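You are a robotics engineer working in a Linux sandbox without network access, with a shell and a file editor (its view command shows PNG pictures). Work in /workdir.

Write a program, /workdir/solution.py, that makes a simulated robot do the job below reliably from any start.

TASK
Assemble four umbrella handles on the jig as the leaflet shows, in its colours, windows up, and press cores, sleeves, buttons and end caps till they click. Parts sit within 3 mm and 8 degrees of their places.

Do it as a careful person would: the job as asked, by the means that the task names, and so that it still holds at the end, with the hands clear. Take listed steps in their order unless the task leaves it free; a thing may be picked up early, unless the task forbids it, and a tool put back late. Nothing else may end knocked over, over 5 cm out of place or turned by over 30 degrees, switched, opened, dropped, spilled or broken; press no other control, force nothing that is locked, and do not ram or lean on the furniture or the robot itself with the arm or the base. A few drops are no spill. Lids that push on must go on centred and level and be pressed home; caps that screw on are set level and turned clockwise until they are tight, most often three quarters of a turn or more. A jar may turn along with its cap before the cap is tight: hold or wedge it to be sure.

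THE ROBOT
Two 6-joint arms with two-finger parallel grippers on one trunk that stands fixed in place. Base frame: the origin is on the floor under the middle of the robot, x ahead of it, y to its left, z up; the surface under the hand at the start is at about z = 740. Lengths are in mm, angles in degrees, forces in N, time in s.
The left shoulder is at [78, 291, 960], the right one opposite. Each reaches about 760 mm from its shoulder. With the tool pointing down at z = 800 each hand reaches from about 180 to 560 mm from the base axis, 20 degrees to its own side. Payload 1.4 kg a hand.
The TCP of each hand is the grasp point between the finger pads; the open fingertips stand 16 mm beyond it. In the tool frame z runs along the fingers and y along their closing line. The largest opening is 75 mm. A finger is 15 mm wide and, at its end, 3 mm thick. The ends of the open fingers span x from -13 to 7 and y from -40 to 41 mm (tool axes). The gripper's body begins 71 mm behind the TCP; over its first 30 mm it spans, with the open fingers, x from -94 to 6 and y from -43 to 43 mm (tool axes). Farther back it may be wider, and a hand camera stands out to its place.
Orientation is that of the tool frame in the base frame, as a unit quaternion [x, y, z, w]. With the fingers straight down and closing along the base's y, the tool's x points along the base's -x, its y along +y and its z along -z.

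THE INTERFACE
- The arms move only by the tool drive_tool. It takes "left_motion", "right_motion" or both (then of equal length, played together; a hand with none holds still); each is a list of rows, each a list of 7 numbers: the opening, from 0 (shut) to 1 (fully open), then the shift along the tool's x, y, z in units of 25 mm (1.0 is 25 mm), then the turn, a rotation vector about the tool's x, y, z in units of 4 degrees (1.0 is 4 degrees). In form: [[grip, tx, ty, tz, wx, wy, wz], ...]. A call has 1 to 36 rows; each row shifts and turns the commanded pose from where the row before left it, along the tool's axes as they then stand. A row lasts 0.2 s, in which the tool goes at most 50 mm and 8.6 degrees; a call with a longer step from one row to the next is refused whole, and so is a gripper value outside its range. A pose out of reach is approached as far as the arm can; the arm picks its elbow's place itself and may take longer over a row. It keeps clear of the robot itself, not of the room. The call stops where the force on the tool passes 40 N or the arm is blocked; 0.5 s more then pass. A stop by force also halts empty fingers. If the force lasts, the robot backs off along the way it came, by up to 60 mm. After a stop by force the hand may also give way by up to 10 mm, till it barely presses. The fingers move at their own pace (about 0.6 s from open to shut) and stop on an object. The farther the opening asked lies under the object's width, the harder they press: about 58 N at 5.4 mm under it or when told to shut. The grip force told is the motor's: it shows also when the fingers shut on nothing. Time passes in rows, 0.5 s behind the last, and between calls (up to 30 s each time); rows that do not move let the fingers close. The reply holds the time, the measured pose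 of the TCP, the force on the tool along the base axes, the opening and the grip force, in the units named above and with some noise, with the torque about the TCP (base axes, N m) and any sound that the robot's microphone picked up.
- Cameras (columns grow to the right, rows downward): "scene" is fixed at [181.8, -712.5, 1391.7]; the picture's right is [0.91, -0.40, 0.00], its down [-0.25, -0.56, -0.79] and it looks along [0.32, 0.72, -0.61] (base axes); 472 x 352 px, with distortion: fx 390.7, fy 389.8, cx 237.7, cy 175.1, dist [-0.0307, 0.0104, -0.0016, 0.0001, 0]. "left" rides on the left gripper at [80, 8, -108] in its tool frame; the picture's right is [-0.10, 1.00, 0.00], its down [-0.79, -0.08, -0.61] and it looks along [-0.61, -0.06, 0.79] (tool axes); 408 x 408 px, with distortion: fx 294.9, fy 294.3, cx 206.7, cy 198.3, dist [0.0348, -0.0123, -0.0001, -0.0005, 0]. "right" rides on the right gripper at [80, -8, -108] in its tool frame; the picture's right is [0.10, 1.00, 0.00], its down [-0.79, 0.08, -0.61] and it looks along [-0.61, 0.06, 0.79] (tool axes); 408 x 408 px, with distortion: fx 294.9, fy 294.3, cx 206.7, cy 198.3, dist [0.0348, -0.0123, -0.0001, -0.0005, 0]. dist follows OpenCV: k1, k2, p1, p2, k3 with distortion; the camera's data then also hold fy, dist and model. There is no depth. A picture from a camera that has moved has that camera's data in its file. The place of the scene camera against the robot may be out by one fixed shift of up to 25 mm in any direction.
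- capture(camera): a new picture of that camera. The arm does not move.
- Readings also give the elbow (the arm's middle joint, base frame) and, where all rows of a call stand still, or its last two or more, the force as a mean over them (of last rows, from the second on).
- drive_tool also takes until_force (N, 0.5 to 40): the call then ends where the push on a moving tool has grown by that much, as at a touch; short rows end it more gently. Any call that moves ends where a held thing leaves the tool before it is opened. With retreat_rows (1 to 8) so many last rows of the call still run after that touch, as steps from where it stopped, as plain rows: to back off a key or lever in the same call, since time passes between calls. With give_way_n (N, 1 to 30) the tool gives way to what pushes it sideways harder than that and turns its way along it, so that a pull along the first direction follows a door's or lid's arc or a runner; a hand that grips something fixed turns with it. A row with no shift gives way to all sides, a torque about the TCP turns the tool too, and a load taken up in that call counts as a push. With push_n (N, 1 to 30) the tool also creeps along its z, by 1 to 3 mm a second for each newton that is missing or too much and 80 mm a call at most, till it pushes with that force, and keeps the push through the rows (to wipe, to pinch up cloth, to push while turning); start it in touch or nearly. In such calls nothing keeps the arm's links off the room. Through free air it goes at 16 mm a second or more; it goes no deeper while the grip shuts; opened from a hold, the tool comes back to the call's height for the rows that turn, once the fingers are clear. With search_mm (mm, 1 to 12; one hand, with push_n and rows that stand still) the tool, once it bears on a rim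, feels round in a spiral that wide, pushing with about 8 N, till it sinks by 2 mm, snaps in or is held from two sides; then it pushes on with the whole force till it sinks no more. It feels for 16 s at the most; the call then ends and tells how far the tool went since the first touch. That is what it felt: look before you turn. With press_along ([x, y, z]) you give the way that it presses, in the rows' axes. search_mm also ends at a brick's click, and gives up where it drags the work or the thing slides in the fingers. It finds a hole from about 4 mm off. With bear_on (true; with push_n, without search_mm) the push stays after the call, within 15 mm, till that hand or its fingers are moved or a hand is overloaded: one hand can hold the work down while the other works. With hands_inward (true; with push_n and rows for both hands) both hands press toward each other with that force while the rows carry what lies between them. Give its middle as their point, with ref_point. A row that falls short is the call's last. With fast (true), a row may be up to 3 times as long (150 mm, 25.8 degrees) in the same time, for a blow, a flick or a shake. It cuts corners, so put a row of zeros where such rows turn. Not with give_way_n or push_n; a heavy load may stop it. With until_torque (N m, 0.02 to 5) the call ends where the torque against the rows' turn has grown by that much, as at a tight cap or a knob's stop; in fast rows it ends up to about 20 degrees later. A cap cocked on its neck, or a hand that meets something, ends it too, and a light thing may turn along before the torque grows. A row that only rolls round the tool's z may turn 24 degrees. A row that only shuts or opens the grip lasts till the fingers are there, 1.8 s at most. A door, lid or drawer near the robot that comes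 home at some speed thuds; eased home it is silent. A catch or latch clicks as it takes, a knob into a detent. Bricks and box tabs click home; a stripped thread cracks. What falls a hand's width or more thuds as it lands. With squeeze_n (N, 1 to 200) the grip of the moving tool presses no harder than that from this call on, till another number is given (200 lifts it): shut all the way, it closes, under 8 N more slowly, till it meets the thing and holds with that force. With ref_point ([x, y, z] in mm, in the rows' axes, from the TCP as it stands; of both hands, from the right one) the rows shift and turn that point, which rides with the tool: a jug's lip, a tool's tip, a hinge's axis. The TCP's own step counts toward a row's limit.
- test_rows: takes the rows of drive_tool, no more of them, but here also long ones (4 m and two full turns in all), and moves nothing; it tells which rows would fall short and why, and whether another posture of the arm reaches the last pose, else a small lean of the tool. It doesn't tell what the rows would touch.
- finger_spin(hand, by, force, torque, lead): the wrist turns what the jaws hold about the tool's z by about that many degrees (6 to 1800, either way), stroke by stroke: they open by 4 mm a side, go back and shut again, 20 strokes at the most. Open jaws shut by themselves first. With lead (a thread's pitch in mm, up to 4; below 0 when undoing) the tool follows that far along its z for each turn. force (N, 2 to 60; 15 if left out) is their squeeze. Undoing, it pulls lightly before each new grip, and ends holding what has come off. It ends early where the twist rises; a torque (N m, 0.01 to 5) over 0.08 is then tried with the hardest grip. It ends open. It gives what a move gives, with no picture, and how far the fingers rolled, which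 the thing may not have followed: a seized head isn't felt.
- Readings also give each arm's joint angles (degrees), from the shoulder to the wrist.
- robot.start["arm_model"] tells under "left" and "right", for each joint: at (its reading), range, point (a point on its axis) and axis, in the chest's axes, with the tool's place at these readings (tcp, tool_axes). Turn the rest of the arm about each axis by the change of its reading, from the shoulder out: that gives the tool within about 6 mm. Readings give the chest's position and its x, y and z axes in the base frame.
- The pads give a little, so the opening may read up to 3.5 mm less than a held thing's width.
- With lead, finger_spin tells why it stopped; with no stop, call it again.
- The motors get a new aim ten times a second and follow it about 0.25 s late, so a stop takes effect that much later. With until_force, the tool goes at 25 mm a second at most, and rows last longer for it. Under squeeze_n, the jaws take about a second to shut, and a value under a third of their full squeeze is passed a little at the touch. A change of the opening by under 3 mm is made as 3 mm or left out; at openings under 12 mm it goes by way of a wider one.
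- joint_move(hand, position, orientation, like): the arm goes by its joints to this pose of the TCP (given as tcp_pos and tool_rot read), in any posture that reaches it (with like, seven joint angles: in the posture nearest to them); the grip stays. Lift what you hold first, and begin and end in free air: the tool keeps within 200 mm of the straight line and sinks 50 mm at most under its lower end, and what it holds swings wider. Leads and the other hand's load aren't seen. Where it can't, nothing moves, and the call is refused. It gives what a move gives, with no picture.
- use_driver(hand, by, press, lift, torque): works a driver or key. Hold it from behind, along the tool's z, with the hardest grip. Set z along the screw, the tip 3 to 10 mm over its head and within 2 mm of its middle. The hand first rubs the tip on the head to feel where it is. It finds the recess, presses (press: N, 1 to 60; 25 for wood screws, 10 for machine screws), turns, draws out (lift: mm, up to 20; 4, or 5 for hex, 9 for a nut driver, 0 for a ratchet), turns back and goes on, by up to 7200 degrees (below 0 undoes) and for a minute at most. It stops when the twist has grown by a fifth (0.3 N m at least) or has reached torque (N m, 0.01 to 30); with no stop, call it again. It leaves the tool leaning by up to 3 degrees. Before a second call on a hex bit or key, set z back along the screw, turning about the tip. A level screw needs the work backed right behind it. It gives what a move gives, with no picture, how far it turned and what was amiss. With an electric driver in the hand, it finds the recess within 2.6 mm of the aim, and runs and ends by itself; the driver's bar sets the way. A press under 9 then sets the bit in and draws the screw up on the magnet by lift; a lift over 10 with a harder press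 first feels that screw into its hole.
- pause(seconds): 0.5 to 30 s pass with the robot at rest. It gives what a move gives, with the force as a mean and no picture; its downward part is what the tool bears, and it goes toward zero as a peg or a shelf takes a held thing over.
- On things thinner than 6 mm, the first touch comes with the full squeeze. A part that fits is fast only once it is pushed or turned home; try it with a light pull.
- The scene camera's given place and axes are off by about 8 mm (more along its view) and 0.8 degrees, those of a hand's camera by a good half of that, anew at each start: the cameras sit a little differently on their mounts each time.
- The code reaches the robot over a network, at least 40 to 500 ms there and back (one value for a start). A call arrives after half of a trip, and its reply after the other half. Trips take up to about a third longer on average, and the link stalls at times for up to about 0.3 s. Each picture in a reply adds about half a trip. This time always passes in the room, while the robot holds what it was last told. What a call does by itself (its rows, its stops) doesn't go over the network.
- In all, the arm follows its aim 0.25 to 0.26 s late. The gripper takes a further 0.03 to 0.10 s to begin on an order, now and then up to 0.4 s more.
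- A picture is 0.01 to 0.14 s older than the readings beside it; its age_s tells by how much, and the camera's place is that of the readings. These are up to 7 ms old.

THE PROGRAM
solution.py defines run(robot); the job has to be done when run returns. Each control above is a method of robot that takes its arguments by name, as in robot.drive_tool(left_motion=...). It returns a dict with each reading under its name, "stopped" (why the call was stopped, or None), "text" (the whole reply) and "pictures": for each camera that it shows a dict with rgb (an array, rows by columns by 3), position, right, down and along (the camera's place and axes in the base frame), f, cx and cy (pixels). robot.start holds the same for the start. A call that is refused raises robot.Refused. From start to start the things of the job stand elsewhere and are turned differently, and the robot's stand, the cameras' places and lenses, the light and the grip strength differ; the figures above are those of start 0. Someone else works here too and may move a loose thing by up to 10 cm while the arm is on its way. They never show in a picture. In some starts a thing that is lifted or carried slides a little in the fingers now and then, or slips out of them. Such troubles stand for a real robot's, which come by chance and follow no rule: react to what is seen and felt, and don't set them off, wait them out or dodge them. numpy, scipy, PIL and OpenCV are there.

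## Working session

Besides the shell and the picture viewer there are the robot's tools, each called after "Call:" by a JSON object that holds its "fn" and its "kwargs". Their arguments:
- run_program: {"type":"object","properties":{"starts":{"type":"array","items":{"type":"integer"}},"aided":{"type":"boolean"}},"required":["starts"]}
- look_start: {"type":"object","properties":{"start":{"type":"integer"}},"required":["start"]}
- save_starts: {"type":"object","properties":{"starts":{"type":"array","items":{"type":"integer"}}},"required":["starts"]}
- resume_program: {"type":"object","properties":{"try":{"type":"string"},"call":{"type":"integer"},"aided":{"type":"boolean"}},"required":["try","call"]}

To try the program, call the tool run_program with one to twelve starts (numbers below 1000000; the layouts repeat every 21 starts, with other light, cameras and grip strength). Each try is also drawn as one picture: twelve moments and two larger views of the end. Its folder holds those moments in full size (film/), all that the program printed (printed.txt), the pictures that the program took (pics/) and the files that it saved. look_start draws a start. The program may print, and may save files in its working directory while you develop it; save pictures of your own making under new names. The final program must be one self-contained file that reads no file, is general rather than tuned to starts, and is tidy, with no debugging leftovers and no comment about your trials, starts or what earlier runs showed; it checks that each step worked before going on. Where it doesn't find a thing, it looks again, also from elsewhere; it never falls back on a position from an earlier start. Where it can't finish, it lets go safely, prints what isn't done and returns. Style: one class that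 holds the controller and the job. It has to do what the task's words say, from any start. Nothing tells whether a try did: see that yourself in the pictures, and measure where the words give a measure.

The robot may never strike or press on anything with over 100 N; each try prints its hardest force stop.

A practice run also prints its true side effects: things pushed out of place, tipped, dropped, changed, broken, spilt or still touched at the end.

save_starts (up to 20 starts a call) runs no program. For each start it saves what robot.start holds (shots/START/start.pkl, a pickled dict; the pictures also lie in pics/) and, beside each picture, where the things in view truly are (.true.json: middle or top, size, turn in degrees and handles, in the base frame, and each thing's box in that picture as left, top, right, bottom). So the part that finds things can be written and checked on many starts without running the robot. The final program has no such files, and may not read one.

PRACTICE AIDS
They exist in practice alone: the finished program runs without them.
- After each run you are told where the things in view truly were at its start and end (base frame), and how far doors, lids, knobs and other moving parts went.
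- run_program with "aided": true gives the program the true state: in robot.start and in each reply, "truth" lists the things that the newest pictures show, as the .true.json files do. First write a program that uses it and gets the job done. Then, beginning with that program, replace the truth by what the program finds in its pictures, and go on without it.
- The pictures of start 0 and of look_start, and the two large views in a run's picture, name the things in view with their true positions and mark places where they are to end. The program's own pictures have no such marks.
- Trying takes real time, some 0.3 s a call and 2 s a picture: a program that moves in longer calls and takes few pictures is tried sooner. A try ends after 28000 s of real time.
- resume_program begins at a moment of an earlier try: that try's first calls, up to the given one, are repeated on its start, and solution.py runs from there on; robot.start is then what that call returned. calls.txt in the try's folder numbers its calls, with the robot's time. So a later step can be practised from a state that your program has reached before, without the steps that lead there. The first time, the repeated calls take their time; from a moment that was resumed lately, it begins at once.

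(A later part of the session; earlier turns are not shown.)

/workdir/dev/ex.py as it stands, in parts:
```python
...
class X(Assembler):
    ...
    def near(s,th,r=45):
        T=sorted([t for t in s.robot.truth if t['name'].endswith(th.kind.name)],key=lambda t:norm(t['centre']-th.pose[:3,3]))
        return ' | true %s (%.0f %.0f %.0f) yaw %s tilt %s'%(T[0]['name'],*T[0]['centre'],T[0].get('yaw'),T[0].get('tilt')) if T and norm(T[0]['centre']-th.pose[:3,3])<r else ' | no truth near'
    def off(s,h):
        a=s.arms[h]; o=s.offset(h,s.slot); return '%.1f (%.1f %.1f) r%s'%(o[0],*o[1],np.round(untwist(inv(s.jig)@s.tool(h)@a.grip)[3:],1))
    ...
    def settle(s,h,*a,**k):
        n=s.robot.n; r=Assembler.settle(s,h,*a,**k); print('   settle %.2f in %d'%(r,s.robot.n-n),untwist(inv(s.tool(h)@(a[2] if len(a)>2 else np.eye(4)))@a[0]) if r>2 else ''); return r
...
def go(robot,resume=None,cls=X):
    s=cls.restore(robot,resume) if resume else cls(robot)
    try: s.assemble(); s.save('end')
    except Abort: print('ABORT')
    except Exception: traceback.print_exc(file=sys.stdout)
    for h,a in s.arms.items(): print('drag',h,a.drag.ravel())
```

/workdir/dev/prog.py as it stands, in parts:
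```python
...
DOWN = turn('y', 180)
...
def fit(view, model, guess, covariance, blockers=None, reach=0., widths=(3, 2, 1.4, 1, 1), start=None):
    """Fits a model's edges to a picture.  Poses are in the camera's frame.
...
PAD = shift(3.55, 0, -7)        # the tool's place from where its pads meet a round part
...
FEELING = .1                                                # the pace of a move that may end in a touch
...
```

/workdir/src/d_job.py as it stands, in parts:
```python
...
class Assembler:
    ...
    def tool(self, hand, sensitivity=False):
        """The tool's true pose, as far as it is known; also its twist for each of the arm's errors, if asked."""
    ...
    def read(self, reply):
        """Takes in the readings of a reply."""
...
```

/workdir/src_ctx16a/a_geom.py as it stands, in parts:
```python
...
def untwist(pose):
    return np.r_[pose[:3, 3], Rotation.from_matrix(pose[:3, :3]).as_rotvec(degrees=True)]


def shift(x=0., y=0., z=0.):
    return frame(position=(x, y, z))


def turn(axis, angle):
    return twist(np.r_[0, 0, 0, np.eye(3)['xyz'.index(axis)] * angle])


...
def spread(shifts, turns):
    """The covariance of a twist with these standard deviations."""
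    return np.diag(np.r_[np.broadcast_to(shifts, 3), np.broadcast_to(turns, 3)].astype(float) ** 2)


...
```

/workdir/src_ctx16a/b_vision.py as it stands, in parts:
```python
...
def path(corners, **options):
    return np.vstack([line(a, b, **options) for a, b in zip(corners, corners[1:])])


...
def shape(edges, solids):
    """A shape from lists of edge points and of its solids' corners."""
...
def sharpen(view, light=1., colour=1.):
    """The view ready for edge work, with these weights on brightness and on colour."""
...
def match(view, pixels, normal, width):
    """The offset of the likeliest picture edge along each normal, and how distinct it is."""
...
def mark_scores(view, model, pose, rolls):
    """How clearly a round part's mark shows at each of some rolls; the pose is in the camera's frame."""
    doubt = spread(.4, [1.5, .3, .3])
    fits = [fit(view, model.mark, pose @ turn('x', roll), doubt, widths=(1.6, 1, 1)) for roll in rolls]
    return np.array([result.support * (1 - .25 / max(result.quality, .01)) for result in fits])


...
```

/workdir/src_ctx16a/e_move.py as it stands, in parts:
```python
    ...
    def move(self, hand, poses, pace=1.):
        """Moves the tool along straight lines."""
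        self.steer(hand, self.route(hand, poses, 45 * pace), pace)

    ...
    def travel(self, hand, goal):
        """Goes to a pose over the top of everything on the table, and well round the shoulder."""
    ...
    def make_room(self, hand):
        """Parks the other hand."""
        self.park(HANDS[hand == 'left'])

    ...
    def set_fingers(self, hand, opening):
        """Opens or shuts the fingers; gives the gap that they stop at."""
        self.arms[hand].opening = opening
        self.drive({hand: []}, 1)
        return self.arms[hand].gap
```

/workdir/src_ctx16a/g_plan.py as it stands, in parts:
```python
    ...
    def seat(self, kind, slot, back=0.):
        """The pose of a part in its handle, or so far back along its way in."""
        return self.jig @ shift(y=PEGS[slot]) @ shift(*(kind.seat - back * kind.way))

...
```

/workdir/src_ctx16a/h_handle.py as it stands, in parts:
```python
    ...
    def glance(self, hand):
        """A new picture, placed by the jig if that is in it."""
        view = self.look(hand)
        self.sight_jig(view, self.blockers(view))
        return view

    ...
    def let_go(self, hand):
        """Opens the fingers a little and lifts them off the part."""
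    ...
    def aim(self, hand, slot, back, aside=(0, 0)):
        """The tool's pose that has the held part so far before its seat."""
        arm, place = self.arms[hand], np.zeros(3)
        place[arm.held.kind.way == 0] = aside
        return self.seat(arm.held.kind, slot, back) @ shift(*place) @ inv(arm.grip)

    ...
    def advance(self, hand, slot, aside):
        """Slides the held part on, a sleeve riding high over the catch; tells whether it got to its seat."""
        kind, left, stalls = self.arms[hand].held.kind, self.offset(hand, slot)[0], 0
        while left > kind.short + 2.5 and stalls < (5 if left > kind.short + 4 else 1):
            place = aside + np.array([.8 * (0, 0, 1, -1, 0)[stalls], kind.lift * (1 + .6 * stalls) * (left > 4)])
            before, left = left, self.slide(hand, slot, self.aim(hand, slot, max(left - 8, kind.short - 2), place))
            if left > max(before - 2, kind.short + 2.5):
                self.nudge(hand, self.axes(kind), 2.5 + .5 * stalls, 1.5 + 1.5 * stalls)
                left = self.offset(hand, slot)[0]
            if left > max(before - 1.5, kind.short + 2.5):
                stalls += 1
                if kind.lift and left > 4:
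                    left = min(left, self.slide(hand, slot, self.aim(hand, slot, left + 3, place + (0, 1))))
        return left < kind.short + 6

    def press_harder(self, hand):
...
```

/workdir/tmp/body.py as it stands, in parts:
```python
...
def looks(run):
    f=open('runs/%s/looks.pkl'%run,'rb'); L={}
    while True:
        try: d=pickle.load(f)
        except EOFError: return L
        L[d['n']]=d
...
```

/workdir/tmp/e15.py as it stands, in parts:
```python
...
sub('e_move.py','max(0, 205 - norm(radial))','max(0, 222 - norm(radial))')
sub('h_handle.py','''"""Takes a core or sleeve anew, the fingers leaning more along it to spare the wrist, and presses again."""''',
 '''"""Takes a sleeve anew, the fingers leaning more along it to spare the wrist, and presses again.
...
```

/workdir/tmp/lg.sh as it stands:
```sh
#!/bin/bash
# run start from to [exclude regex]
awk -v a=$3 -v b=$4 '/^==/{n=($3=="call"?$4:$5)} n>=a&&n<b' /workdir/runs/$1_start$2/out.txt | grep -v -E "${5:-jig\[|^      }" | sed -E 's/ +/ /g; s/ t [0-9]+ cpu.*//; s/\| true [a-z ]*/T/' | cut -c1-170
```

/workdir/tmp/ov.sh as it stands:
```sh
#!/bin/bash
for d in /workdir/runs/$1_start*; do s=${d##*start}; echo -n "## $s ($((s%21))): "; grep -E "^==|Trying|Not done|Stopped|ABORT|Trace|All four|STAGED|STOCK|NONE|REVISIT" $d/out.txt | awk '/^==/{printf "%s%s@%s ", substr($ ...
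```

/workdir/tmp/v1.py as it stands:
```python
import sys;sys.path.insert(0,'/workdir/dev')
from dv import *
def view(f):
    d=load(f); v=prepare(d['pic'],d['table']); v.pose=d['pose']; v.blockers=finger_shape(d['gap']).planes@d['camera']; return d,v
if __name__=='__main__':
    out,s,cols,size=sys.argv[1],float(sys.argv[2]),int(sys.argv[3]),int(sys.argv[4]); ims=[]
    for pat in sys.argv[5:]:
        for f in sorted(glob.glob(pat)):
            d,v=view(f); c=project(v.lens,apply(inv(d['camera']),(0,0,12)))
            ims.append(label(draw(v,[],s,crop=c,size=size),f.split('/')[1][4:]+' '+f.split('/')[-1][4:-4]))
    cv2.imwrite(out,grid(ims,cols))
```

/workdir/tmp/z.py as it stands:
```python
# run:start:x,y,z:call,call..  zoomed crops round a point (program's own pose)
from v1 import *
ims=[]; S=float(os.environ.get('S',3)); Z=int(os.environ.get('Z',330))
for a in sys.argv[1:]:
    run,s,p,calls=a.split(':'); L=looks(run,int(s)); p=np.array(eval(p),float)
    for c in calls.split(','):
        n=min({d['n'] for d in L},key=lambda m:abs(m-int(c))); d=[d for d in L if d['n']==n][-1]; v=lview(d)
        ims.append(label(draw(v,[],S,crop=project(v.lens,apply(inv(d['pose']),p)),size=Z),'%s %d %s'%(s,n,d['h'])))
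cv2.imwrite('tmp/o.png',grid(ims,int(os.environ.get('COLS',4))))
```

View /workdir/tmp/o.png

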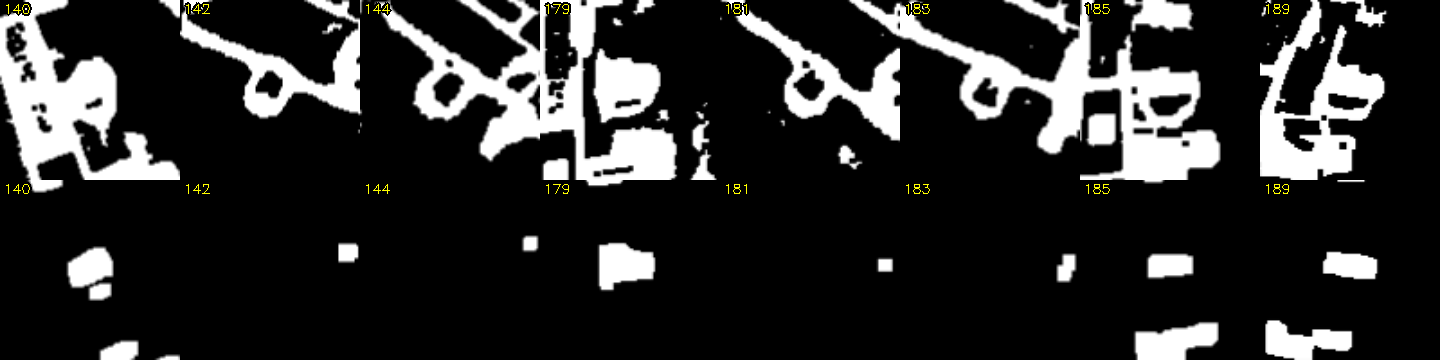

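```bash
cd /workdir && bash tmp/lg.sh 065 648 890 990 "jig\[|^      |settle" | cut -c1-150; echo ....; bash tmp/ov.sh 065 | grep 648 | cut -c200-1200
```

```text
== button 1 call 890
 inspect[890+5] white button (576 -370 744) yaw -32 tilt 2 s0.87 -> (578 -372 744) yaw -32 tilt 2 s0.81 T(572 -374 744) yaw -33.0 tilt 0
 pick[895] right cost 3.2 w 11.2 open 25.2 [ -5.3 0. 16.8 0. -35. 0. ] tool [ -9. -32. -32.]
 locate[897] button True [-3.57 -3.82 0.23 -0.13 3.38 -0.2 ] T(572 -374 744) yaw -33.0 tilt 0
 locate[899] button True [-0.17 -0.67 -0.86 -0.04 0.21 0.65] T(572 -374 744) yaw -33.0 tilt 0
 locate[901] button True [ 0.88 1.99 -0.82 -0.91 -1.24 1.46] T(572 -374 744) yaw -33.0 tilt 0
 floor -0.37
 grip[908] gap 10.1 Q 0.79 [ 0.61 -0.47 0. 0.03 0.7 0.24] 
 mount[908]
 grip[910] gap 10.1 Q 0.71 [-1.1 0.05 0.31 0.07 -1.71 -0.07] 
 grip[912] gap 10.1 Q 0.38 [-1.19 0.16 -0.26 -0.01 -1.71 -0.15] 
 slide 7.4 (-12.1 0.7) r[ 0.1 -0.1 -0.1] -> 3.3 (-11.7 1.8) r[ 0.1 -0.3 0.3]
 touch -0.70
 slide 3.9 (-12.2 1.8) r[ 0.1 -0.3 0.3] -> 9.1 (-11.4 1.2) r[ 0.1 -0.3 0.3]
 grip[917] gap 10.1 Q 0.53 [-0.02 -0.18 -0. -0.02 -0.62 0.18] 
 grip[922] gap 10.1 Q 0.58 [ 0.01 -0.21 0.03 0.05 -0.27 0.38] 
 slide 10.8 (1.6 2.5) r[0.8 0.6 0.3] -> 1.7 (-0.5 0.9) r[0.6 0.6 0.2]
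 nudge (2.2, 1.3) 2.4 (-3.2 -0.2) r[0.1 0.9 0.3]
 entered[928] [0. 0.]
 poke [ 2.09 1.47 -0.55] T(489 111 805) yaw -3.0 tilt 20 at [495.26 111.05 808.13]
 nudge (4, 2) 
 [946] REPLY stopped in row 1 (right hand): the arm was blocked (hand on something outside); the commanded pose is now the measured one
 press[947] False of 42.0 [-0.12 -0.14 -1.62]
 poke [ 3.32 1.99 -8.52] T(488 109 805) yaw -6.0 tilt 23 at [495.24 111.03 808.14]
 BUTTON[931] False None
 MOUNTED button 1 clicks 9
== button 1 call 958
 REVISIT white button (492 111 805) yaw 1 tilt 1 s0.81
 poke [ 0.88 -0.75 -6.89] T(488 109 805) yaw -4.0 tilt 23 at [495.24 111.03 808.14]
 BUTTON[964] False None
== button 1 call 972
 inspect[972+13] white button (492 111 750) yaw 1 tilt 1 s0.81 -> NONE T(490 109 807) yaw 89.0 tilt 90
== button 1 call 985
STOCK call 1038 fixtures [[319.0, 319.0, 745.0], [359.0, -239.0, 745.0], 'tray (466 -248 754) yaw -6 tilt 1', [534.0, 397.0, 745.0], [712.0, 695.0, 88
 inspect[1038+12] white button (630 191 745) yaw -102 tilt 89 s0.59 -> (628 194 750) yaw 179 tilt 94 s0.51 | no truth near
 stage? white button (628 194 750) yaw 179 tilt 94 s0.51 direct None
 pick[1050] left cost 13.0 w 13.2 open 27.2 [ 14. 5.2 5.9 -35.3 59.4 -10.3] tool [-16. -32. -29.]
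 locate[1052] button False [-0. 0. 0. -0. -0. 0.] | no truth near
Trying again: the button is not where it was seen
 in pick < shift_aside < fit_part < persist call 1052
....
890 but1@958 RE but1@972 NONE but1@985 SURVEY [button is not where it was] but1@1054 NONE but1@1066 SURVEY NONE but1@1131 SURVEY NONE but1@1196 SURVEY NONE but1@1262 SURVEY NONE but1@1327 SURVEY NONE but1@1392 SURVEY NONE but1@1460 SURVEY NONE but1@1525 SURVEY [fingers missed the button] but1@1598 NONE but2@1610 [fingers missed the button] but2@1631 [fingers do not get round t] but2@1649 [button is not where it was] but2@1657 but2@1725 RE but2@1735 NONE but2@1747 SURVEY NONE but2@1813 SURVEY NONE but2@1878 SURVEY but2@1931 SURVEY but2@1985 SURVEY but2@2038 SURVEY but2@2090 SURVEY NONE but2@2155 SURVEY but3@2208 cap0@2276 [ABORT] 
```

```bash
cd /workdir && bash tmp/lg.sh 065 648 1657 1760 "jig\[|^      |settle" | cut -c1-150 | head -60
```

```text
== button 2 call 1657
 inspect[1657+4] black button (460 -315 760) yaw -92 tilt 124 s0.71 -> (459 -318 761) yaw 1 tilt 132 s0.82 T(459 -317 754) yaw -12.0 tilt 0
 stage? black button (459 -318 761) yaw 1 tilt 132 s0.82 direct right 9.2
 pick[1661] right cost 9.2 w 11.2 open 25.2 [ -5.3 0. 16.8 0. -35. 0. ] tool [-1. 13. 2.]
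 locate[1663] button True [ 3.72 -0.57 3.42 3.69 -0.51 -3.15] T(459 -317 754) yaw -12.0 tilt 0
 locate[1665] button True [ 1.41 -0.16 -0.25 -0.24 -0.11 0.26] T(459 -317 754) yaw -12.0 tilt 0
 locate[1667] button True [ 1.68 -0.46 0.74 -0.57 -0.03 -0.01] T(459 -317 754) yaw -12.0 tilt 0
 floor -4.75
 grip[1676] gap 10.5 Q 0.39 [ 0.36 -0.22 -0.4 0.03 -0.4 0.15] 
 mount[1676]
 grip[1678] gap 10.5 Q 0.62 [-0.15 -0.09 -0.96 0.18 -0.05 0.13] 
 grip[1680] gap 10.5 Q 0.52 [-0.15 -0.07 -0.49 0.21 -0.06 0.07] 
 slide 6.0 (-14.2 1.6) r[-0.3 -0.1 0.3] -> 4.9 (-15.1 2.3) r[-1. -0.8 0.6]
 touch 0.93
 slide 4.2 (-14.5 2.3) r[-1. -0.8 0.6] -> 14.2 (-12.2 3.2) r[-0.7 -1.2 0.6]
 grip[1685] gap 10.5 Q 0.40 [-0.03 -0.04 -0.06 0.12 -0.15 0.05] 
 grip[1690] gap 10.5 Q 0.47 [-0.01 -0.06 -0.02 0.03 -0.06 0.12] 
 slide 5.2 (-0.2 -0.2) r[ 0.5 0.5 -0.1] -> 1.3 (-0.2 -0.7) r[ 0.5 0.3 -0.1]
 nudge (2.2, 1.3) 1.5 (0.2 -0.2) r[ 0.6 0.2 -0.2]
 entered[1695] [0. 0.]
 poke [ 0.72 0.54 -0.48] T(495 29 805) yaw 2.0 tilt 14 at [495.59 31.23 808.05]
 nudge (4, 2) 
 press[1716] False of 42.0 [-1.47 0.25 0.55]
 poke [-0.37 -1.34 -8.32] | no truth near at [495.59 31.24 808.05]
 BUTTON[1698] False None
 MOUNTED button 2 clicks 9
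== button 2 call 1725
 REVISIT black button (496 31 804) yaw 0 tilt 1 s0.82
 poke [ 1.63 -0.82 -5.96] | no truth near at [495.59 31.24 808.05]
 BUTTON[1727] False None
== button 2 call 1735
 inspect[1735+12] black button (496 31 750) yaw 0 tilt 1 s0.82 -> NONE T(495 15 752) yaw 131.0 tilt 0
== button 2 call 1747
STOCK call 1801 fixtures [[319.0, 320.0, 745.0], [359.0, -240.0, 745.0], 'tray (466 -249 754) yaw -6 tilt 1', [534.0, 397.0, 745.0], [698.0, 703.0, 88
 inspect[1801+12] black button (505 194 752) yaw 73 tilt 0 s0.65 -> NONE T(494 191 803) yaw -1.0 tilt 5
```

```bash
cd /workdir && bash tmp/lg.sh 065 648 890 958 "^      " | cut -c1-150 | sed -n 8,32p; S=2.2 Z=300 COLS=5 python tmp/z.py 065:648:495,111,803:912,917,922,932,949,962 065:648:459,-317,754:1659,1661,1667 065:648:495,31,803:1680,1685,1690,1699,1719,1727
```

```text
 jig[899] False [ 0. -0. 0. -0. 0. 0.]
 locate[899] button True [-0.17 -0.67 -0.86 -0.04 0.21 0.65] T(572 -374 744) yaw -33.0 tilt 0
 jig[901] False [-0. -0. 0. 0. 0. -0.]
 locate[901] button True [ 0.88 1.99 -0.82 -0.91 -1.24 1.46] T(572 -374 744) yaw -33.0 tilt 0
 floor -0.37
 settle 0.84 in 3 
 grip[908] gap 10.1 Q 0.79 [ 0.61 -0.47 0. 0.03 0.7 0.24] 
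 mount[908]
 grip[910] gap 10.1 Q 0.71 [-1.1 0.05 0.31 0.07 -1.71 -0.07] 
 jig[910] True [ 4.84 -4.23 -1.13 -0.3 -0. -0.29]
 grip[912] gap 10.1 Q 0.38 [-1.19 0.16 -0.26 -0.01 -1.71 -0.15] 
 jig[912] True [ 3.35 -2.43 -0.23 0.01 -0.05 -0.35]
 slide 7.4 (-12.1 0.7) r[ 0.1 -0.1 -0.1] -> 3.3 (-11.7 1.8) r[ 0.1 -0.3 0.3]
 touch -0.70
 slide 3.9 (-12.2 1.8) r[ 0.1 -0.3 0.3] -> 9.1 (-11.4 1.2) r[ 0.1 -0.3 0.3]
 grip[917] gap 10.1 Q 0.53 [-0.02 -0.18 -0. -0.02 -0.62 0.18] 
 jig[917] False [ 0. 0. 0. 0. -0. -0.]
 settle 5.98 in 4 [ 1.5 2.28 2.88 0.45 -1.01 0.14]
 grip[922] gap 10.1 Q 0.58 [ 0.01 -0.21 0.03 0.05 -0.27 0.38] 
 jig[922] False [-0. 0. -0. 0. 0. 0.]
 settle 7.10 in 4 [-1.52 -2.52 -4.75 -0.76 -0.57 -0.28]
 slide 10.8 (1.6 2.5) r[0.8 0.6 0.3] -> 1.7 (-0.5 0.9) r[0.6 0.6 0.2]
 nudge (2.2, 1.3) 2.4 (-3.2 -0.2) r[0.1 0.9 0.3]
 entered[928] [0. 0.]
 jig[932] True [-1.01 -2.1 -1.34 -0.28 0.27 -0.16]
```

View /workdir/tmp/o.png

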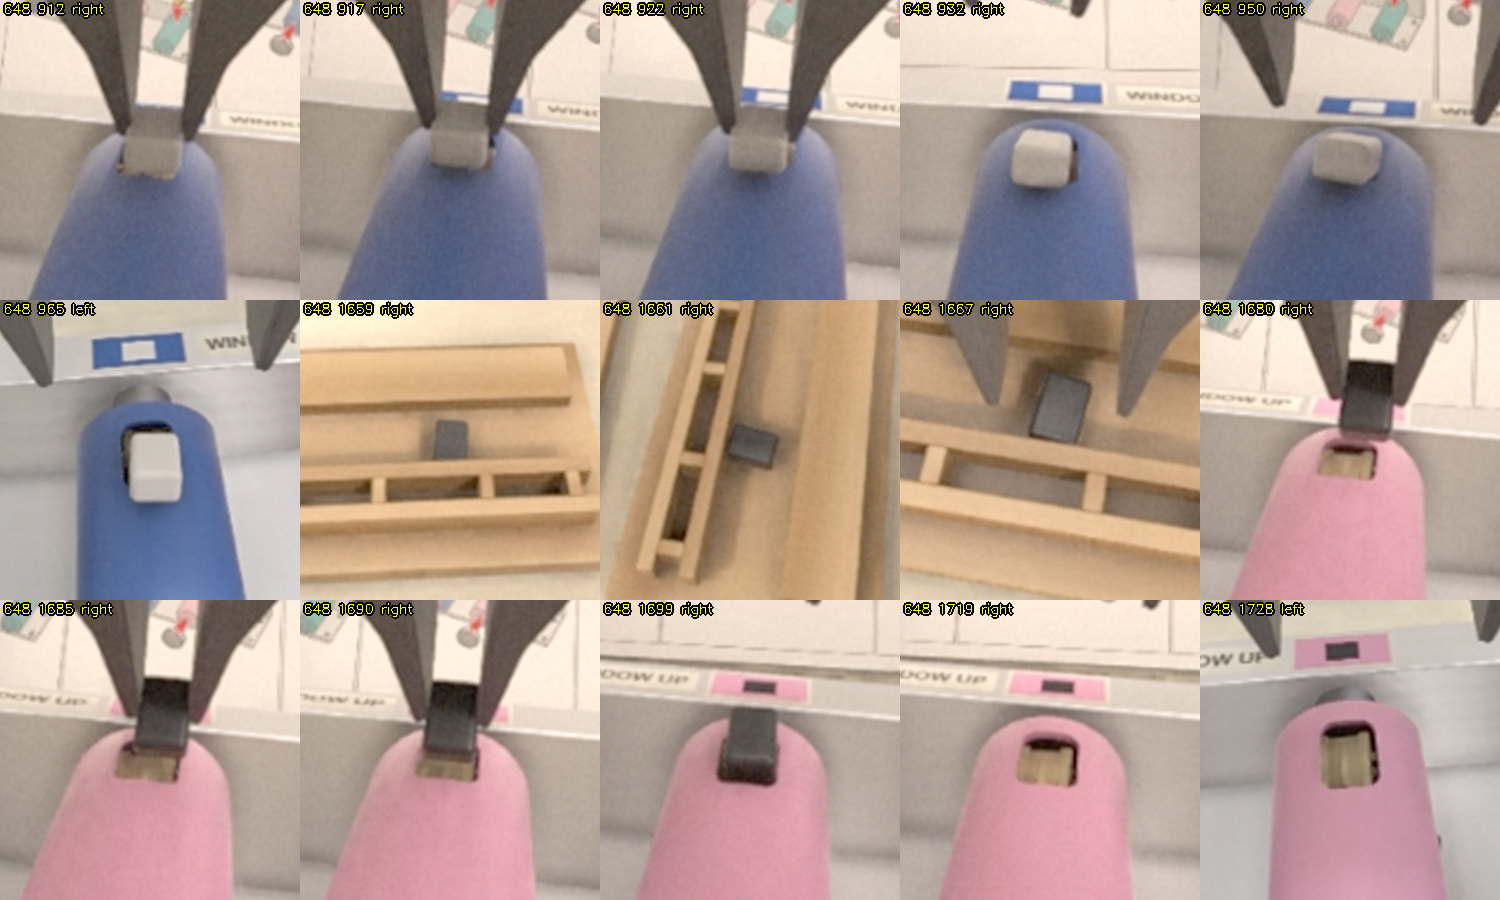

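```bash
cd /workdir && cat > tmp/bt1.py <<'E'
import re,glob,numpy as np
rows=[]
for f in sorted(glob.glob('runs/0[3-6]*_start*/out.txt')):
    L=open(f).read().split('\n'); cur=None
    for i,l in enumerate(L):
        if l.startswith('=='): cur=l.split()[1]; call=l.split()[4] if cur!='clear' and cur!='end' else 0; k=0; pk=None; jf=0
        if cur!='button': continue
        if 'pick[' in l: pk=re.search(r'(left|right) cost ([\d.]+).*?\[(.*?)\]',l)
        if 'mount[' in l: jf=0
        if 'jig[' in l and 'False' in l: jf+=1
        m=re.match(r'\s+poke \[(.*?)\]\s+\| true (\w+) button \((.*?)\) yaw (\S+) tilt (\S+) at \[(.*?)\]',l)
        if m and pk:
            k+=1
            if k>1: continue
            d=np.array(m[3].split(),float)-np.array(m[6].split(),float)+(0,0,5.5)
            nxt=[x for x in L[i+1:i+30] if 'press[' in x or 'BUTTON' in x]
            res=[]
            for x in nxt:
                res.append(x.split()[1][0] if 'press[' in x else 'B'+x.split()[1][0]+x.split()[2][0])
                if 'BUTTON' in x: break
            rows.append((f.split('/')[1],call,m[2],np.round(d,1),float(m[4]),float(m[5]),np.round(np.array(m[1].split(),float),1),pk[1],float(pk[2]),float(pk[3].split()[4]),jf,res))
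print(len(rows))
t=np.array([min(r[5],180-r[5]) for r in rows]); print(np.histogram(t,[0,2,4,6,8,10,13,16,20,30,91]))
for r,tt in zip(rows,t):
    if tt>9 or r[-1][0]!='T': print(*r)
import collections
print(collections.Counter((r[7],r[9]) for r in rows)); print(collections.Counter(r[10] for r in rows))
E
python tmp/bt1.py
```

```text
228
(array([115,  78,  32,   0,   0,   0,   2,   0,   1,   0]), array([ 0,  2,  4,  6,  8, 10, 13, 16, 20, 30, 91]))
032_start109 733 red [0.5 0.2 0.2] 0.0 180.0 [2.2 0.4 0.5] left 0.1 -10.0 0 ['F', 'F', 'BTN']
032_start84 665 red [0.7 0.7 0.3] 1.0 179.0 [ 1.2  0.2 -0.7] left 0.0 -10.0 0 ['F', 'F', 'BTN']
032_start93 754 white [-1.5 -0.5  0.3] 1.0 178.0 [ 2.7 -1.9 -0.3] left 0.0 -10.0 0 ['F', 'F', 'BTN']
032_start93 888 white [0.4 1.5 0.3] 0.0 178.0 [ 1.4 -2.2 -0.4] left 0.0 -10.0 0 ['F', 'F']
041_start102 871 black [-2.  -0.3  1.4] 10.0 3.0 [ 0.5 -2.4 -1.1] right 2.8 -35.0 0 ['F', 'T', 'BT2']
041_start105 700 red [-1.5 -0.2  0.3] -180.0 180.0 [-0.1  0.2 -0.5] left 0.1 -10.0 0 ['F', 'F', 'BTN']
041_start114 897 white [ 0.8 -1.2  0.3] 1.0 179.0 [-0.3 -0.8 -0.7] left 0.0 -10.0 0 ['F', 'F', 'BTN']
041_start130 680 red [-1.5 -0.9  0.1] 0.0 179.0 [3.8 0.4 0.3] left 0.0 -10.0 0 ['F', 'F', 'BTN']
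041_start95 904 yellow [-0.5 -0.5  0.4] 0.0 180.0 [3.6 1.4 0.2] right 0.5 -20.0 0 ['F', 'F', 'BTN']
041_start98 679 red [-1.  -0.8  0.3] 0.0 179.0 [ 1.8 -0.8 -1.2] left 0.0 -10.0 0 ['F', 'F', 'BTN']
048_start218 761 red [ 1.3 -2.6  2.2] 177.0 14.0 [1.1 0.7 1.1] left 0.0 -10.0 0 ['T', 'BT0']
048_start228 896 white [-1.4 -2.3  1.5] -1.0 2.0 [1.3 2.4 0.2] right 3.2 -35.0 0 ['F', 'F', 'BTN']
048_start228 1327 yellow [-0.8 -1.4  0.5] 0.0 177.0 [-0.4 -0.3 -1.2] right 0.0 -10.0 0 ['F', 'F', 'BTN']
057_start50010 1001 white [-0.8 -0.5  0.4] -1.0 178.0 [-0.6  0.3 -0.1] left 0.0 -10.0 0 ['F', 'F', 'BTN']
057_start50019 836 white [-0.4 -0.7  1.4] 1.0 0.0 [2.9 1.7 0.4] right 3.1 -35.0 0 ['F', 'F', 'BTN']
057_start50019 959 white [-0.3 -1.7  0.4] -180.0 180.0 [ 1.5 -0.4 -0.5] left 0.0 -10.0 0 ['F', 'F', 'BTN']
065_start641 862 yellow [-0.9  0.6  0.4] 0.0 179.0 [ 3.   1.7 -0.1] right 0.4 -20.0 0 ['F', 'F', 'BTN']
065_start648 890 white [-6.3 -0.   2.4] -3.0 20.0 [ 2.1  1.5 -0.6] right 3.2 -35.0 2 ['F', 'BFN']
065_start648 1657 black [-0.6 -2.2  2.5] 2.0 14.0 [ 0.7  0.5 -0.5] right 9.2 -35.0 0 ['F', 'BFN']
Counter({('left', -10.0): 115, ('right', -10.0): 30, ('right', -15.0): 25, ('right', -20.0): 11, ('right', -25.0): 9, ('right', -30.0): 8, ('left', -15.0): 6, ('left', -20.0): 6, ('right', -35.0): 6, ('left', -0.0): 3, ('right', -0.0): 3, ('left', -35.0): 3, ('left', -30.0): 2, ('left', -25.0): 1})
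Counter({0: 226, 1: 1, 2: 1})
```

```bash
cd /workdir && cat > tmp/bt2.py <<'E'
import re,glob,numpy as np,collections
S=collections.defaultdict(list)
for f in sorted(glob.glob('runs/0[4-6]*_start*/out.txt')):
    if '065_start639' in f: continue
    for blk in open(f).read().split('\n== ')[1:]:
        kind=blk.split()[0]
        if 'mount[' not in blk: continue
        pk=re.search(r'pick\[\d+\] (left|right) cost ([\d.]+).*?\[(.*?)\]',blk); m=blk[blk.index('mount['):]
        st=[float(x) for x in re.findall(r'settle ([\d.]+)',m)]
        S[kind,pk[1],round(float(pk[3].split()[4]))].append((m.count('slide'),'Trying' in m,np.mean(st) if st else 0,m.count('poke')))
for k in sorted(S):
    if k[0] in('catch','button'):
        a=np.array(S[k]); print(k,len(a),'slides %.1f max %d fails %d settle %.1f pokes %.2f'%(a[:,0].mean(),a[:,0].max(),a[:,1].sum(),a[:,2].mean(),a[:,3].mean()))
E
python tmp/bt2.py; bash tmp/lg.sh 065 638 293 354 "^      " | cut -c1-150
```

```text
('button', 'left', -35) 2 slides 3.5 max 4 fails 0 settle 1.0 pokes 1.00
('button', 'left', -30) 1 slides 4.0 max 4 fails 0 settle 0.8 pokes 1.00
('button', 'left', -25) 2 slides 3.5 max 4 fails 0 settle 1.5 pokes 1.00
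('button', 'left', -20) 6 slides 3.0 max 3 fails 0 settle 1.5 pokes 1.00
('button', 'left', -15) 5 slides 3.0 max 3 fails 0 settle 1.1 pokes 1.00
('button', 'left', -10) 81 slides 3.3 max 10 fails 0 settle 1.1 pokes 1.07
('button', 'left', 0) 2 slides 3.5 max 4 fails 0 settle 1.3 pokes 1.00
('button', 'right', -35) 7 slides 2.7 max 4 fails 1 settle 1.6 pokes 1.57
('button', 'right', -30) 5 slides 3.8 max 5 fails 0 settle 1.7 pokes 1.00
('button', 'right', -25) 6 slides 3.2 max 4 fails 0 settle 1.3 pokes 1.00
('button', 'right', -20) 10 slides 3.2 max 4 fails 0 settle 1.5 pokes 1.20
('button', 'right', -15) 16 slides 3.2 max 5 fails 0 settle 1.5 pokes 1.00
('button', 'right', -10) 23 slides 3.2 max 4 fails 0 settle 1.2 pokes 1.04
('button', 'right', 0) 2 slides 3.0 max 3 fails 0 settle 1.3 pokes 1.00
('catch', 'left', -25) 2 slides 2.0 max 2 fails 0 settle 1.0 pokes 0.00
('catch', 'left', -20) 4 slides 2.5 max 4 fails 0 settle 0.9 pokes 0.00
('catch', 'left', -15) 13 slides 3.8 max 10 fails 0 settle 1.2 pokes 0.00
('catch', 'left', -10) 72 slides 3.2 max 10 fails 0 settle 1.3 pokes 0.03
('catch', 'left', -5) 4 slides 2.5 max 3 fails 0 settle 0.8 pokes 0.00
('catch', 'left', 0) 3 slides 5.3 max 8 fails 0 settle 1.1 pokes 0.00
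('catch', 'right', -30) 7 slides 3.3 max 6 fails 0 settle 1.7 pokes 0.00
('catch', 'right', -25) 1 slides 6.0 max 6 fails 0 settle 1.1 pokes 0.00
('catch', 'right', -20) 7 slides 2.3 max 4 fails 0 settle 1.3 pokes 0.00
('catch', 'right', -15) 14 slides 3.4 max 6 fails 0 settle 2.1 pokes 0.00
('catch', 'right', -10) 26 slides 3.8 max 13 fails 0 settle 1.3 pokes 0.00
('catch', 'right', -5) 1 slides 3.0 max 3 fails 0 settle 1.6 pokes 0.00
('catch', 'right', 0) 2 slides 3.0 max 4 fails 0 settle 1.1 pokes 0.00
== catch 0 call 293
 jig[300] False [ 0. 0. -0. 0. 0. 0.]
 jig[302] False [0. 0. 0. 0. 0. 0.]
 inspect[293+9] beige catch (495 440 753) yaw 0 tilt 0 s0.90 -> (496 440 753) yaw 1 tilt 0 s0.85 T(495 441 753) yaw 0.0 tilt 0
 pick[302] left cost 0.0 w 22.5 open 36.5 [ -0.8 0. 15.8 0. -10. 0. ] tool [ 0. -10. 1.]
 jig[304] False [ 0. -0. 0. 0. -0. -0.]
 locate[304] catch True [ 0.62 -0.23 0.05 -0.91 -1.08 -0.76] T(495 441 753) yaw 0.0 tilt 0
 jig[306] False [ 0. 0. 0. -0. -0. -0.]
 locate[306] catch True [-0.35 1.65 -0.22 0.79 -0.06 0.34] T(495 441 753) yaw 0.0 tilt 0
 jig[308] False [-0. 0. 0. -0. 0. -0.]
 locate[308] catch True [-0.3 0.77 -0.35 -0.35 -0.08 -0.32] T(495 441 753) yaw 0.0 tilt 0
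 settle 0.90 in 3 
 grip[314] gap 21.7 Q 0.69 [-0.16 0. -0.02 -0.04 1.12 0.17] 
 mount[314]
 grip[316] gap 21.7 Q 0.69 [-0.13 -0.01 -0.02 -0.01 1.37 0.25] 
 jig[316] True [ 0.53 0.12 0.47 0.04 -0.05 0.19]
 grip[318] gap 21.7 Q 0.60 [-0.41 -0.09 0.07 -0.07 0.84 0.15] 
 jig[318] True [ 0.34 0.08 0.04 0.02 -0.05 0.06]
 grip[320] gap 21.7 Q 0.62 [-0.5 -0.03 0.27 0.13 0.87 0.14] 
 jig[320] True [ 0.38 0.24 0.08 0.01 -0.03 0.06]
 settle 0.48 in 2 
 grip[323] gap 21.7 Q 0.64 [-0.82 -0.03 0.69 0.13 0.67 0.16] 
 jig[323] True [-0.09 0.23 -0.18 0.04 0.02 0.03]
 settle 0.54 in 2 
 slide 24.0 (-0.7 0.1) r[ 0.1 -0.3 0.1] -> 16.6 (0.3 -0.2) r[ 0.1 -0.6 0.5]
 entered[326] [0. 0.]
 slide 16.6 (0.3 -0.2) r[ 0.1 -0.6 0.5] -> 16.2 (0.3 -0.6) r[-0.4 -0.4 0.1]
 nudge (2.5, 1.5) 16.6 (0.1 -1.3) r[-0.4 -0.4 -0. ]
 slide 16.6 (0.1 -1.3) r[-0.4 -0.4 -0. ] -> 16.2 (-0.0 -0.3) r[-0.2 -0.2 -0.3]
 nudge (3.0, 3.0) 16.5 (0.7 -1.4) r[-0.3 -0.3 -0.3]
 slide 16.5 (0.7 -1.4) r[-0.3 -0.3 -0.3] -> 16.5 (0.8 -0.6) r[-0.3 -0.3 -0.1]
 nudge (3.5, 4.5) 16.4 (1.5 -0.1) r[-0.2 -0.4 0.1]
 slide 16.4 (1.5 -0.1) r[-0.2 -0.4 0.1] -> 16.3 (1.0 -1.9) r[-0.3 -0.4 -0.1]
 nudge (4.0, 6.0) 16.3 (1.4 -1.4) r[-0.5 -0.4 0.1]
 slide 16.3 (1.4 -1.4) r[-0.5 -0.4 0.1] -> 16.2 (0.4 -2.4) r[-0.4 -0.3 -0.1]
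 nudge (4.5, 7.5) 16.2 (-0.0 -1.1) r[-0.4 -0.1 0. ]
 jig[340] True [-0.66 -0.04 -0.15 0.02 0.09 -0.02]
 settle 0.50 in 0 
 poke [0.27 0.23 0.73] T(494 141 796) yaw 0.0 tilt 33 at [494.57 140.39 809.92]
 jig[347] True [ 0.42 0.33 0.06 -0.01 -0.02 0.09]
 settle 0.92 in 0 
 poke [-0.14 0.26 0.8 ] T(494 141 796) yaw 0.0 tilt 33 at [494.54 140.39 810.02]
 jig[354] True [-0.2 0.07 -0.09 0.02 0.03 -0. ]
 catch check[354] T(494 141 796) yaw 0.0 tilt 33
 MOUNTED catch 0 clicks 4
```

```bash
cd /workdir && S=2.4 Z=300 COLS=5 python tmp/z.py 065:638:494,140,800:316,318,320,323,340,347,354 065:638:494,60,800:394 065:638:494,140,782:173,175; python - <<'E'
import sys; sys.path.insert(0,'/workdir/tmp')
from v1 import *
for d in looks('065',638):
    if d['tag']=='look' and 140<d['n']<360:
        print(d['n'],[(t['name'],t['centre'],t.get('yaw'),t.get('tilt')) for t in d['truth'] if norm(np.array(t['centre'])-(490,140,790))<50 and 'jig' not in t['name']])
E
```

```text
146 []
148 [('sprung core', [464.0, 141.0, 792.0], 91.0, 90)]
151 [('sprung core', [470.0, 139.0, 784.0], 115.0, 91)]
153 [('sprung core', [472.0, 139.0, 782.0], 102.0, 91)]
156 [('sprung core', [472.0, 140.0, 782.0], 102.0, 91)]
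176 [('sprung core', [483.0, 140.0, 782.0], 90.0, 90)]
178 [('sprung core', [483.0, 140.0, 782.0], 90.0, 90)]
180 [('sprung core', [483.0, 140.0, 782.0], 90.0, 90)]
182 [('sprung core', [483.0, 140.0, 782.0], 90.0, 90)]
184 [('sprung core', [483.0, 140.0, 782.0], 90.0, 90)]
189 [('sprung core', [483.0, 140.0, 782.0], 90.0, 90)]
191 [('sprung core', [483.0, 140.0, 782.0], 90.0, 90)]
194 [('sprung core', [483.0, 140.0, 782.0], 90.0, 90)]
196 [('sprung core', [483.0, 140.0, 782.0], 90.0, 90)]
199 [('sprung core', [483.0, 140.0, 782.0], 90.0, 90)]
216 [('sprung core', [483.0, 140.0, 782.0], 90.0, 90)]
218 [('sprung core', [483.0, 140.0, 782.0], 90.0, 90)]
220 [('sprung core', [483.0, 140.0, 782.0], 90.0, 90)]
222 [('sprung core', [483.0, 140.0, 782.0], 90.0, 90)]
224 [('sprung core', [483.0, 140.0, 782.0], 90.0, 90)]
228 [('sprung core', [483.0, 140.0, 782.0], 90.0, 90)]
230 [('sprung core', [483.0, 140.0, 782.0], 90.0, 90)]
233 [('sprung core', [483.0, 140.0, 782.0], 90.0, 90)]
235 [('sprung core', [483.0, 140.0, 782.0], 90.0, 90)]
237 [('sprung core', [483.0, 140.0, 782.0], 90.0, 90)]
252 [('sprung core', [483.0, 140.0, 782.0], 90.0, 90)]
254 [('sprung core', [483.0, 140.0, 782.0], 90.0, 90)]
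256 [('sprung core', [483.0, 140.0, 782.0], 90.0, 90)]
258 [('sprung core', [483.0, 140.0, 782.0], 90.0, 90)]
260 [('sprung core', [483.0, 140.0, 782.0], 90.0, 90)]
265 [('sprung core', [483.0, 140.0, 782.0], 90.0, 90)]
267 [('sprung core', [483.0, 140.0, 782.0], 90.0, 90)]
270 [('sprung core', [483.0, 140.0, 782.0], 90.0, 90)]
272 [('sprung core', [483.0, 140.0, 782.0], 90.0, 90)]
277 [('sprung core', [483.0, 140.0, 782.0], 90.0, 90)]
300 [('sprung core', [483.0, 140.0, 782.0], 90.0, 90)]
302 [('sprung core', [483.0, 140.0, 782.0], 90.0, 90)]
304 [('sprung core', [483.0, 140.0, 782.0], 90.0, 90)]
306 [('sprung core', [483.0, 140.0, 782.0], 90.0, 90)]
308 [('sprung core', [483.0, 140.0, 782.0], 90.0, 90)]
314 [('sprung core', [483.0, 140.0, 782.0], 90.0, 90)]
316 [('beige catch', [492.0, 134.0, 836.0], -1.0, 1), ('sprung core', [483.0, 140.0, 782.0], 90.0, 90)]
318 [('beige catch', [494.0, 139.0, 818.0], 0.0, 1), ('sprung core', [483.0, 140.0, 782.0], 90.0, 90)]
320 [('beige catch', [493.0, 139.0, 812.0], 0.0, 1), ('sprung core', [483.0, 140.0, 782.0], 90.0, 90)]
323 [('beige catch', [492.0, 140.0, 810.0], 0.0, 0), ('sprung core', [483.0, 140.0, 782.0], 90.0, 90)]
340 [('beige catch', [494.0, 141.0, 796.0], 0.0, 33), ('sprung core', [483.0, 140.0, 782.0], 90.0, 90)]
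347 [('beige catch', [494.0, 141.0, 796.0], 0.0, 33), ('sprung core', [483.0, 140.0, 782.0], 90.0, 90)]
354 [('beige catch', [494.0, 141.0, 796.0], 0.0, 33), ('sprung core', [483.0, 140.0, 782.0], 90.0, 90)]
357 [('beige catch', [494.0, 141.0, 796.0], 0.0, 33), ('sprung core', [483.0, 140.0, 782.0], 90.0, 90)]
359 [('beige catch', [494.0, 141.0, 796.0], 0.0, 33), ('sprung core', [483.0, 140.0, 782.0], 90.0, 90)]
```

View /workdir/tmp/o.png

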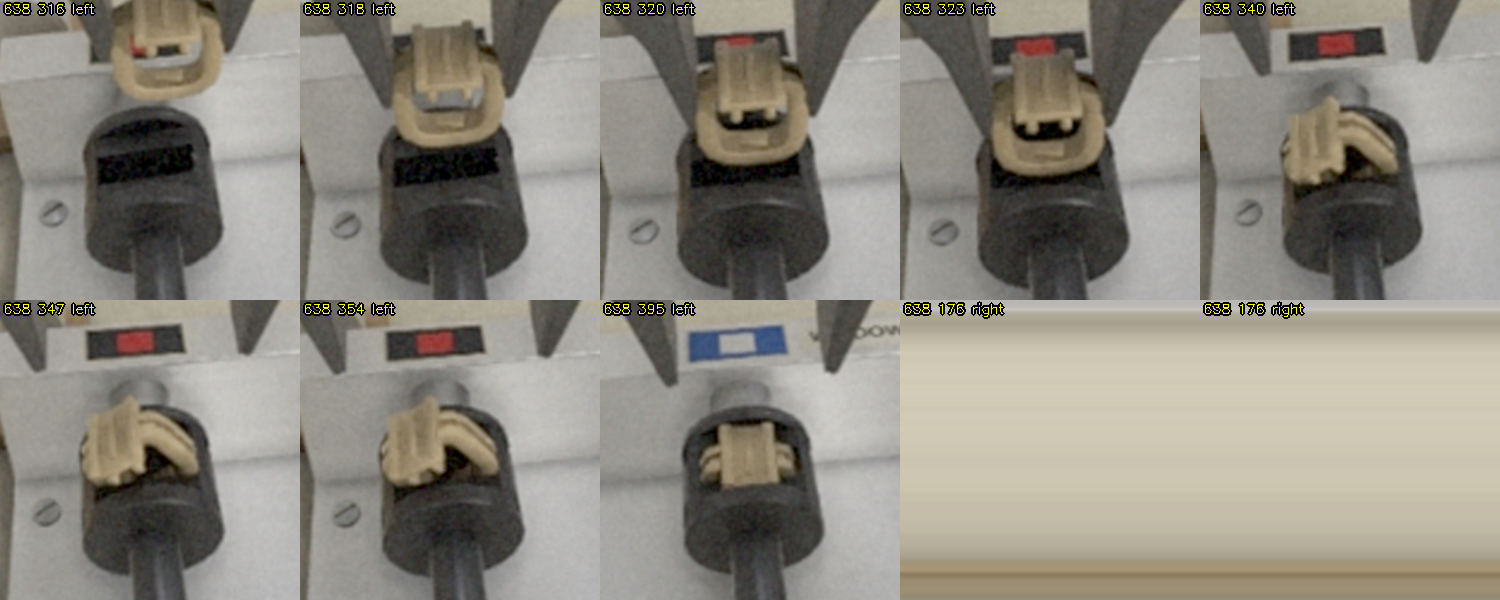

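```bash
cd /workdir && cat > tmp/cc1.py <<'E'
from v1 import *
import re
rows=[]; lefts=[]
for f in sorted(glob.glob('runs/0[2-6]*_start*/out.txt')):
    run,st=f.split('/')[1].split('_start'); txt=open(f).read()
    if int(run)<27: continue
    try: L=looks(run,st)
    except Exception as e: continue
    for blk in txt.split('\n== ')[1:]:
        if not blk.startswith('catch') or 'catch check' not in blk or 'mount[' not in blk: continue
        slot=int(blk.split()[1]); tail=blk[blk.rindex('entered['):blk.index('catch check')]
        last=re.findall(r'(?:-> |\) )(-?[\d.]+) \(',blk[:blk.index('catch check')])[-1]
        for n in re.findall(r'jig\[(\d+)\]',tail)[:3]:
            d=[d for d in L if d['n']==int(n)]
            if not d: continue
            d=d[-1]; seat=d['jig']@shift(-29.85,PEGS[slot],4.2)
            T=[t for t in d['truth'] if 'catch' in t['name'] and norm(t['centre']-seat[:3,3])<25]
            rows.append((run,st,slot,d,float(last),(T[0]['centre'][2]-786,T[0]['tilt']) if T else None))
pickle.dump(rows,open('tmp/cc.pkl','wb')); print(len(rows))
print(np.histogram([r[4] for r in rows],np.arange(6,18)))
for r in rows:
    if r[4]>14 or not r[5] or r[5][0]>1: print(r[0],r[1],r[2],r[3]['n'],r[4],r[5])
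E
python tmp/cc1.py
```

```text
256
(array([ 0,  1, 14, 70, 95, 54, 17,  1,  1,  0,  3]), array([ 6,  7,  8,  9, 10, 11, 12, 13, 14, 15, 16, 17]))
057 50010 2 405 14.2 (0.0, 3)
065 638 0 340 16.2 (10.0, 33)
065 638 0 347 16.2 (10.0, 33)
065 638 0 354 16.2 (10.0, 33)
065 641 0 337 12.6 None
065 641 1 371 10.2 None
065 641 2 407 10.0 None
065 641 3 449 9.5 None
```

```bash
cd /workdir && cat tmp/croll2.py; cat dev/wrap.py; python - <<'E'
import sys; sys.path.insert(0,'tmp'); from ed1 import *
sub('h_handle.py',"        return left < kind.short + 6\n","        return left < kind.short + (6 if kind.round else 4.3)\n")
E
python build.py; cat > solution.py <<'E'
import sys;sys.path.insert(0,'/workdir/dev')
from ex import *
class Y(X):
    def roll(s,h,kind,slot):
        v=s.glance(h); sh=sharpen(v); P=inv(v.pose)@s.seat(kind,slot); rolls=np.arange(-30,31,3)
        sc=mark_scores(sh,kind.shape,P,rolls); r=rolls[np.argmax(sc)]
        f=fit(sh,kind.shape.mark,P@turn('x',r),spread(.15,[4,.2,.2]),widths=(1.6,1,1))
        roll=untwist(inv(P)@f.pose)[3]
        print('ROLL[%d] %.1f q %.2f sup %.1f'%(v.n,roll,f.quality,f.support),s.near(Record(kind=kind,pose=s.seat(kind,slot))))
        return roll
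    def assemble(s):
        kind=s.kinds['core']; slot=1; s.slot=1; h='left'; arm=s.arms[h]
        th=[t for t in s.things if t.kind is kind and t.slot==slot][0]
        grasp=shift(9)@turn('y',-18)@DOWN@PAD
        s.make_room(h); arm.opening=55.
        s.travel(h,shift(z=40)@s.seat(kind,slot)@grasp)
        for k in range(2):
            roll=s.roll(h,kind,slot)
            G=s.seat(kind,slot)@turn('x',roll/2)@grasp
            arm.opening=47.
            s.move(h,[G],.2); s.glance(h); G=s.seat(kind,slot)@turn('x',roll/2)@grasp
            s.settle(h,G,(1.2,.7,.8,2,2,2)); s.set_fingers(h,0)
            arm.held=th; arm.grip=inv(s.tool(h))@s.seat(kind,slot)@turn('x',roll); print('gripped',arm.gap,s.off(h))
            s.move(h,[s.aim(h,slot,0)],FEELING); print('turned',s.off(h))
            s.settle(h,s.seat(kind,slot),(2,1,1,1,2,2),arm.grip,3); print('settled',s.off(h),arm.command-arm.joints)
            s.let_go(h)
            s.move(h,[shift(z=40)@s.seat(kind,slot)@grasp],.3)
        s.roll(h,kind,slot)
def run(robot): go(robot,'/workdir/runs/065_start639/state_0282.pkl',Y)
E
```

```text
from v1 import *
core=core_shape()
def best_roll(v,T,blk=None,rng=24):
    rolls=np.arange(-rng,rng+1,3); sc=mark_scores(v,core,T,rolls); b=rolls[np.argmax(sc)]
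    r=fit(v,core.mark,T@turn('x',b),spread(.15,[4,.2,.2]),blk,widths=(1.6,1,1))
    return untwist(inv(T)@r.pose)[3],r.quality,sc.max(),sc[rolls==0][0]
if __name__=='__main__':
 for a in sys.argv[1:]:
  for dd in sorted(glob.glob('runs/%s'%a)):
    s=int(dd.split('start')[1]); L=looks(a[:3],s); out={}; held=[]; last=None
    for d in L:
        if d['tag']=='jig' and d['held']=='catch':
            p=(inv(d['jig'])@d['pose']@inv(d['camera'])@d['grip'])[:3,3]; slot=int(np.argmin(abs(PEGS-p[1])))
            if abs(p[0]+30)<10 and abs(PEGS[slot]-p[1])<8 and p[2]>31 and len(out.setdefault(slot,[]))<2:
                out[slot].append(best_roll(sharpen(lview(d)),inv(d['pose'])@d['jig']@shift(-41.8,PEGS[slot],0),catch_shape().planes@inv(inv(d['camera'])@d['grip']))[0])
        if d['tag']=='jig' and d['held']=='core':
            J=inv(d['jig'])@d['pose']@inv(d['camera'])@d['grip']; slot=int(np.argmin(abs(PEGS-J[1,3])))
            held.append((slot,d['n'],untwist(J)[3],*best_roll(sharpen(lview(d)),inv(d['camera'])@d['grip']),np.degrees(np.arcsin(d['grip'][1,2])),d['h']))
    for k in sorted(out):
        H=[h for h in held if h[0]==k]
        print(s,k,H[0][-1][0],'lean %3.0f final %5.1f | n%d'%(H[0][-2],np.mean(out[k]),len(H)),' '.join('%4.1f%+5.1f(%.1f %2.0f/%2.0f)'%h[2:7] for h in H[:2]+H[-1:]))
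import sys;sys.path.insert(0,'/workdir/dev')
from ex import *
def run(robot): go(robot)
```

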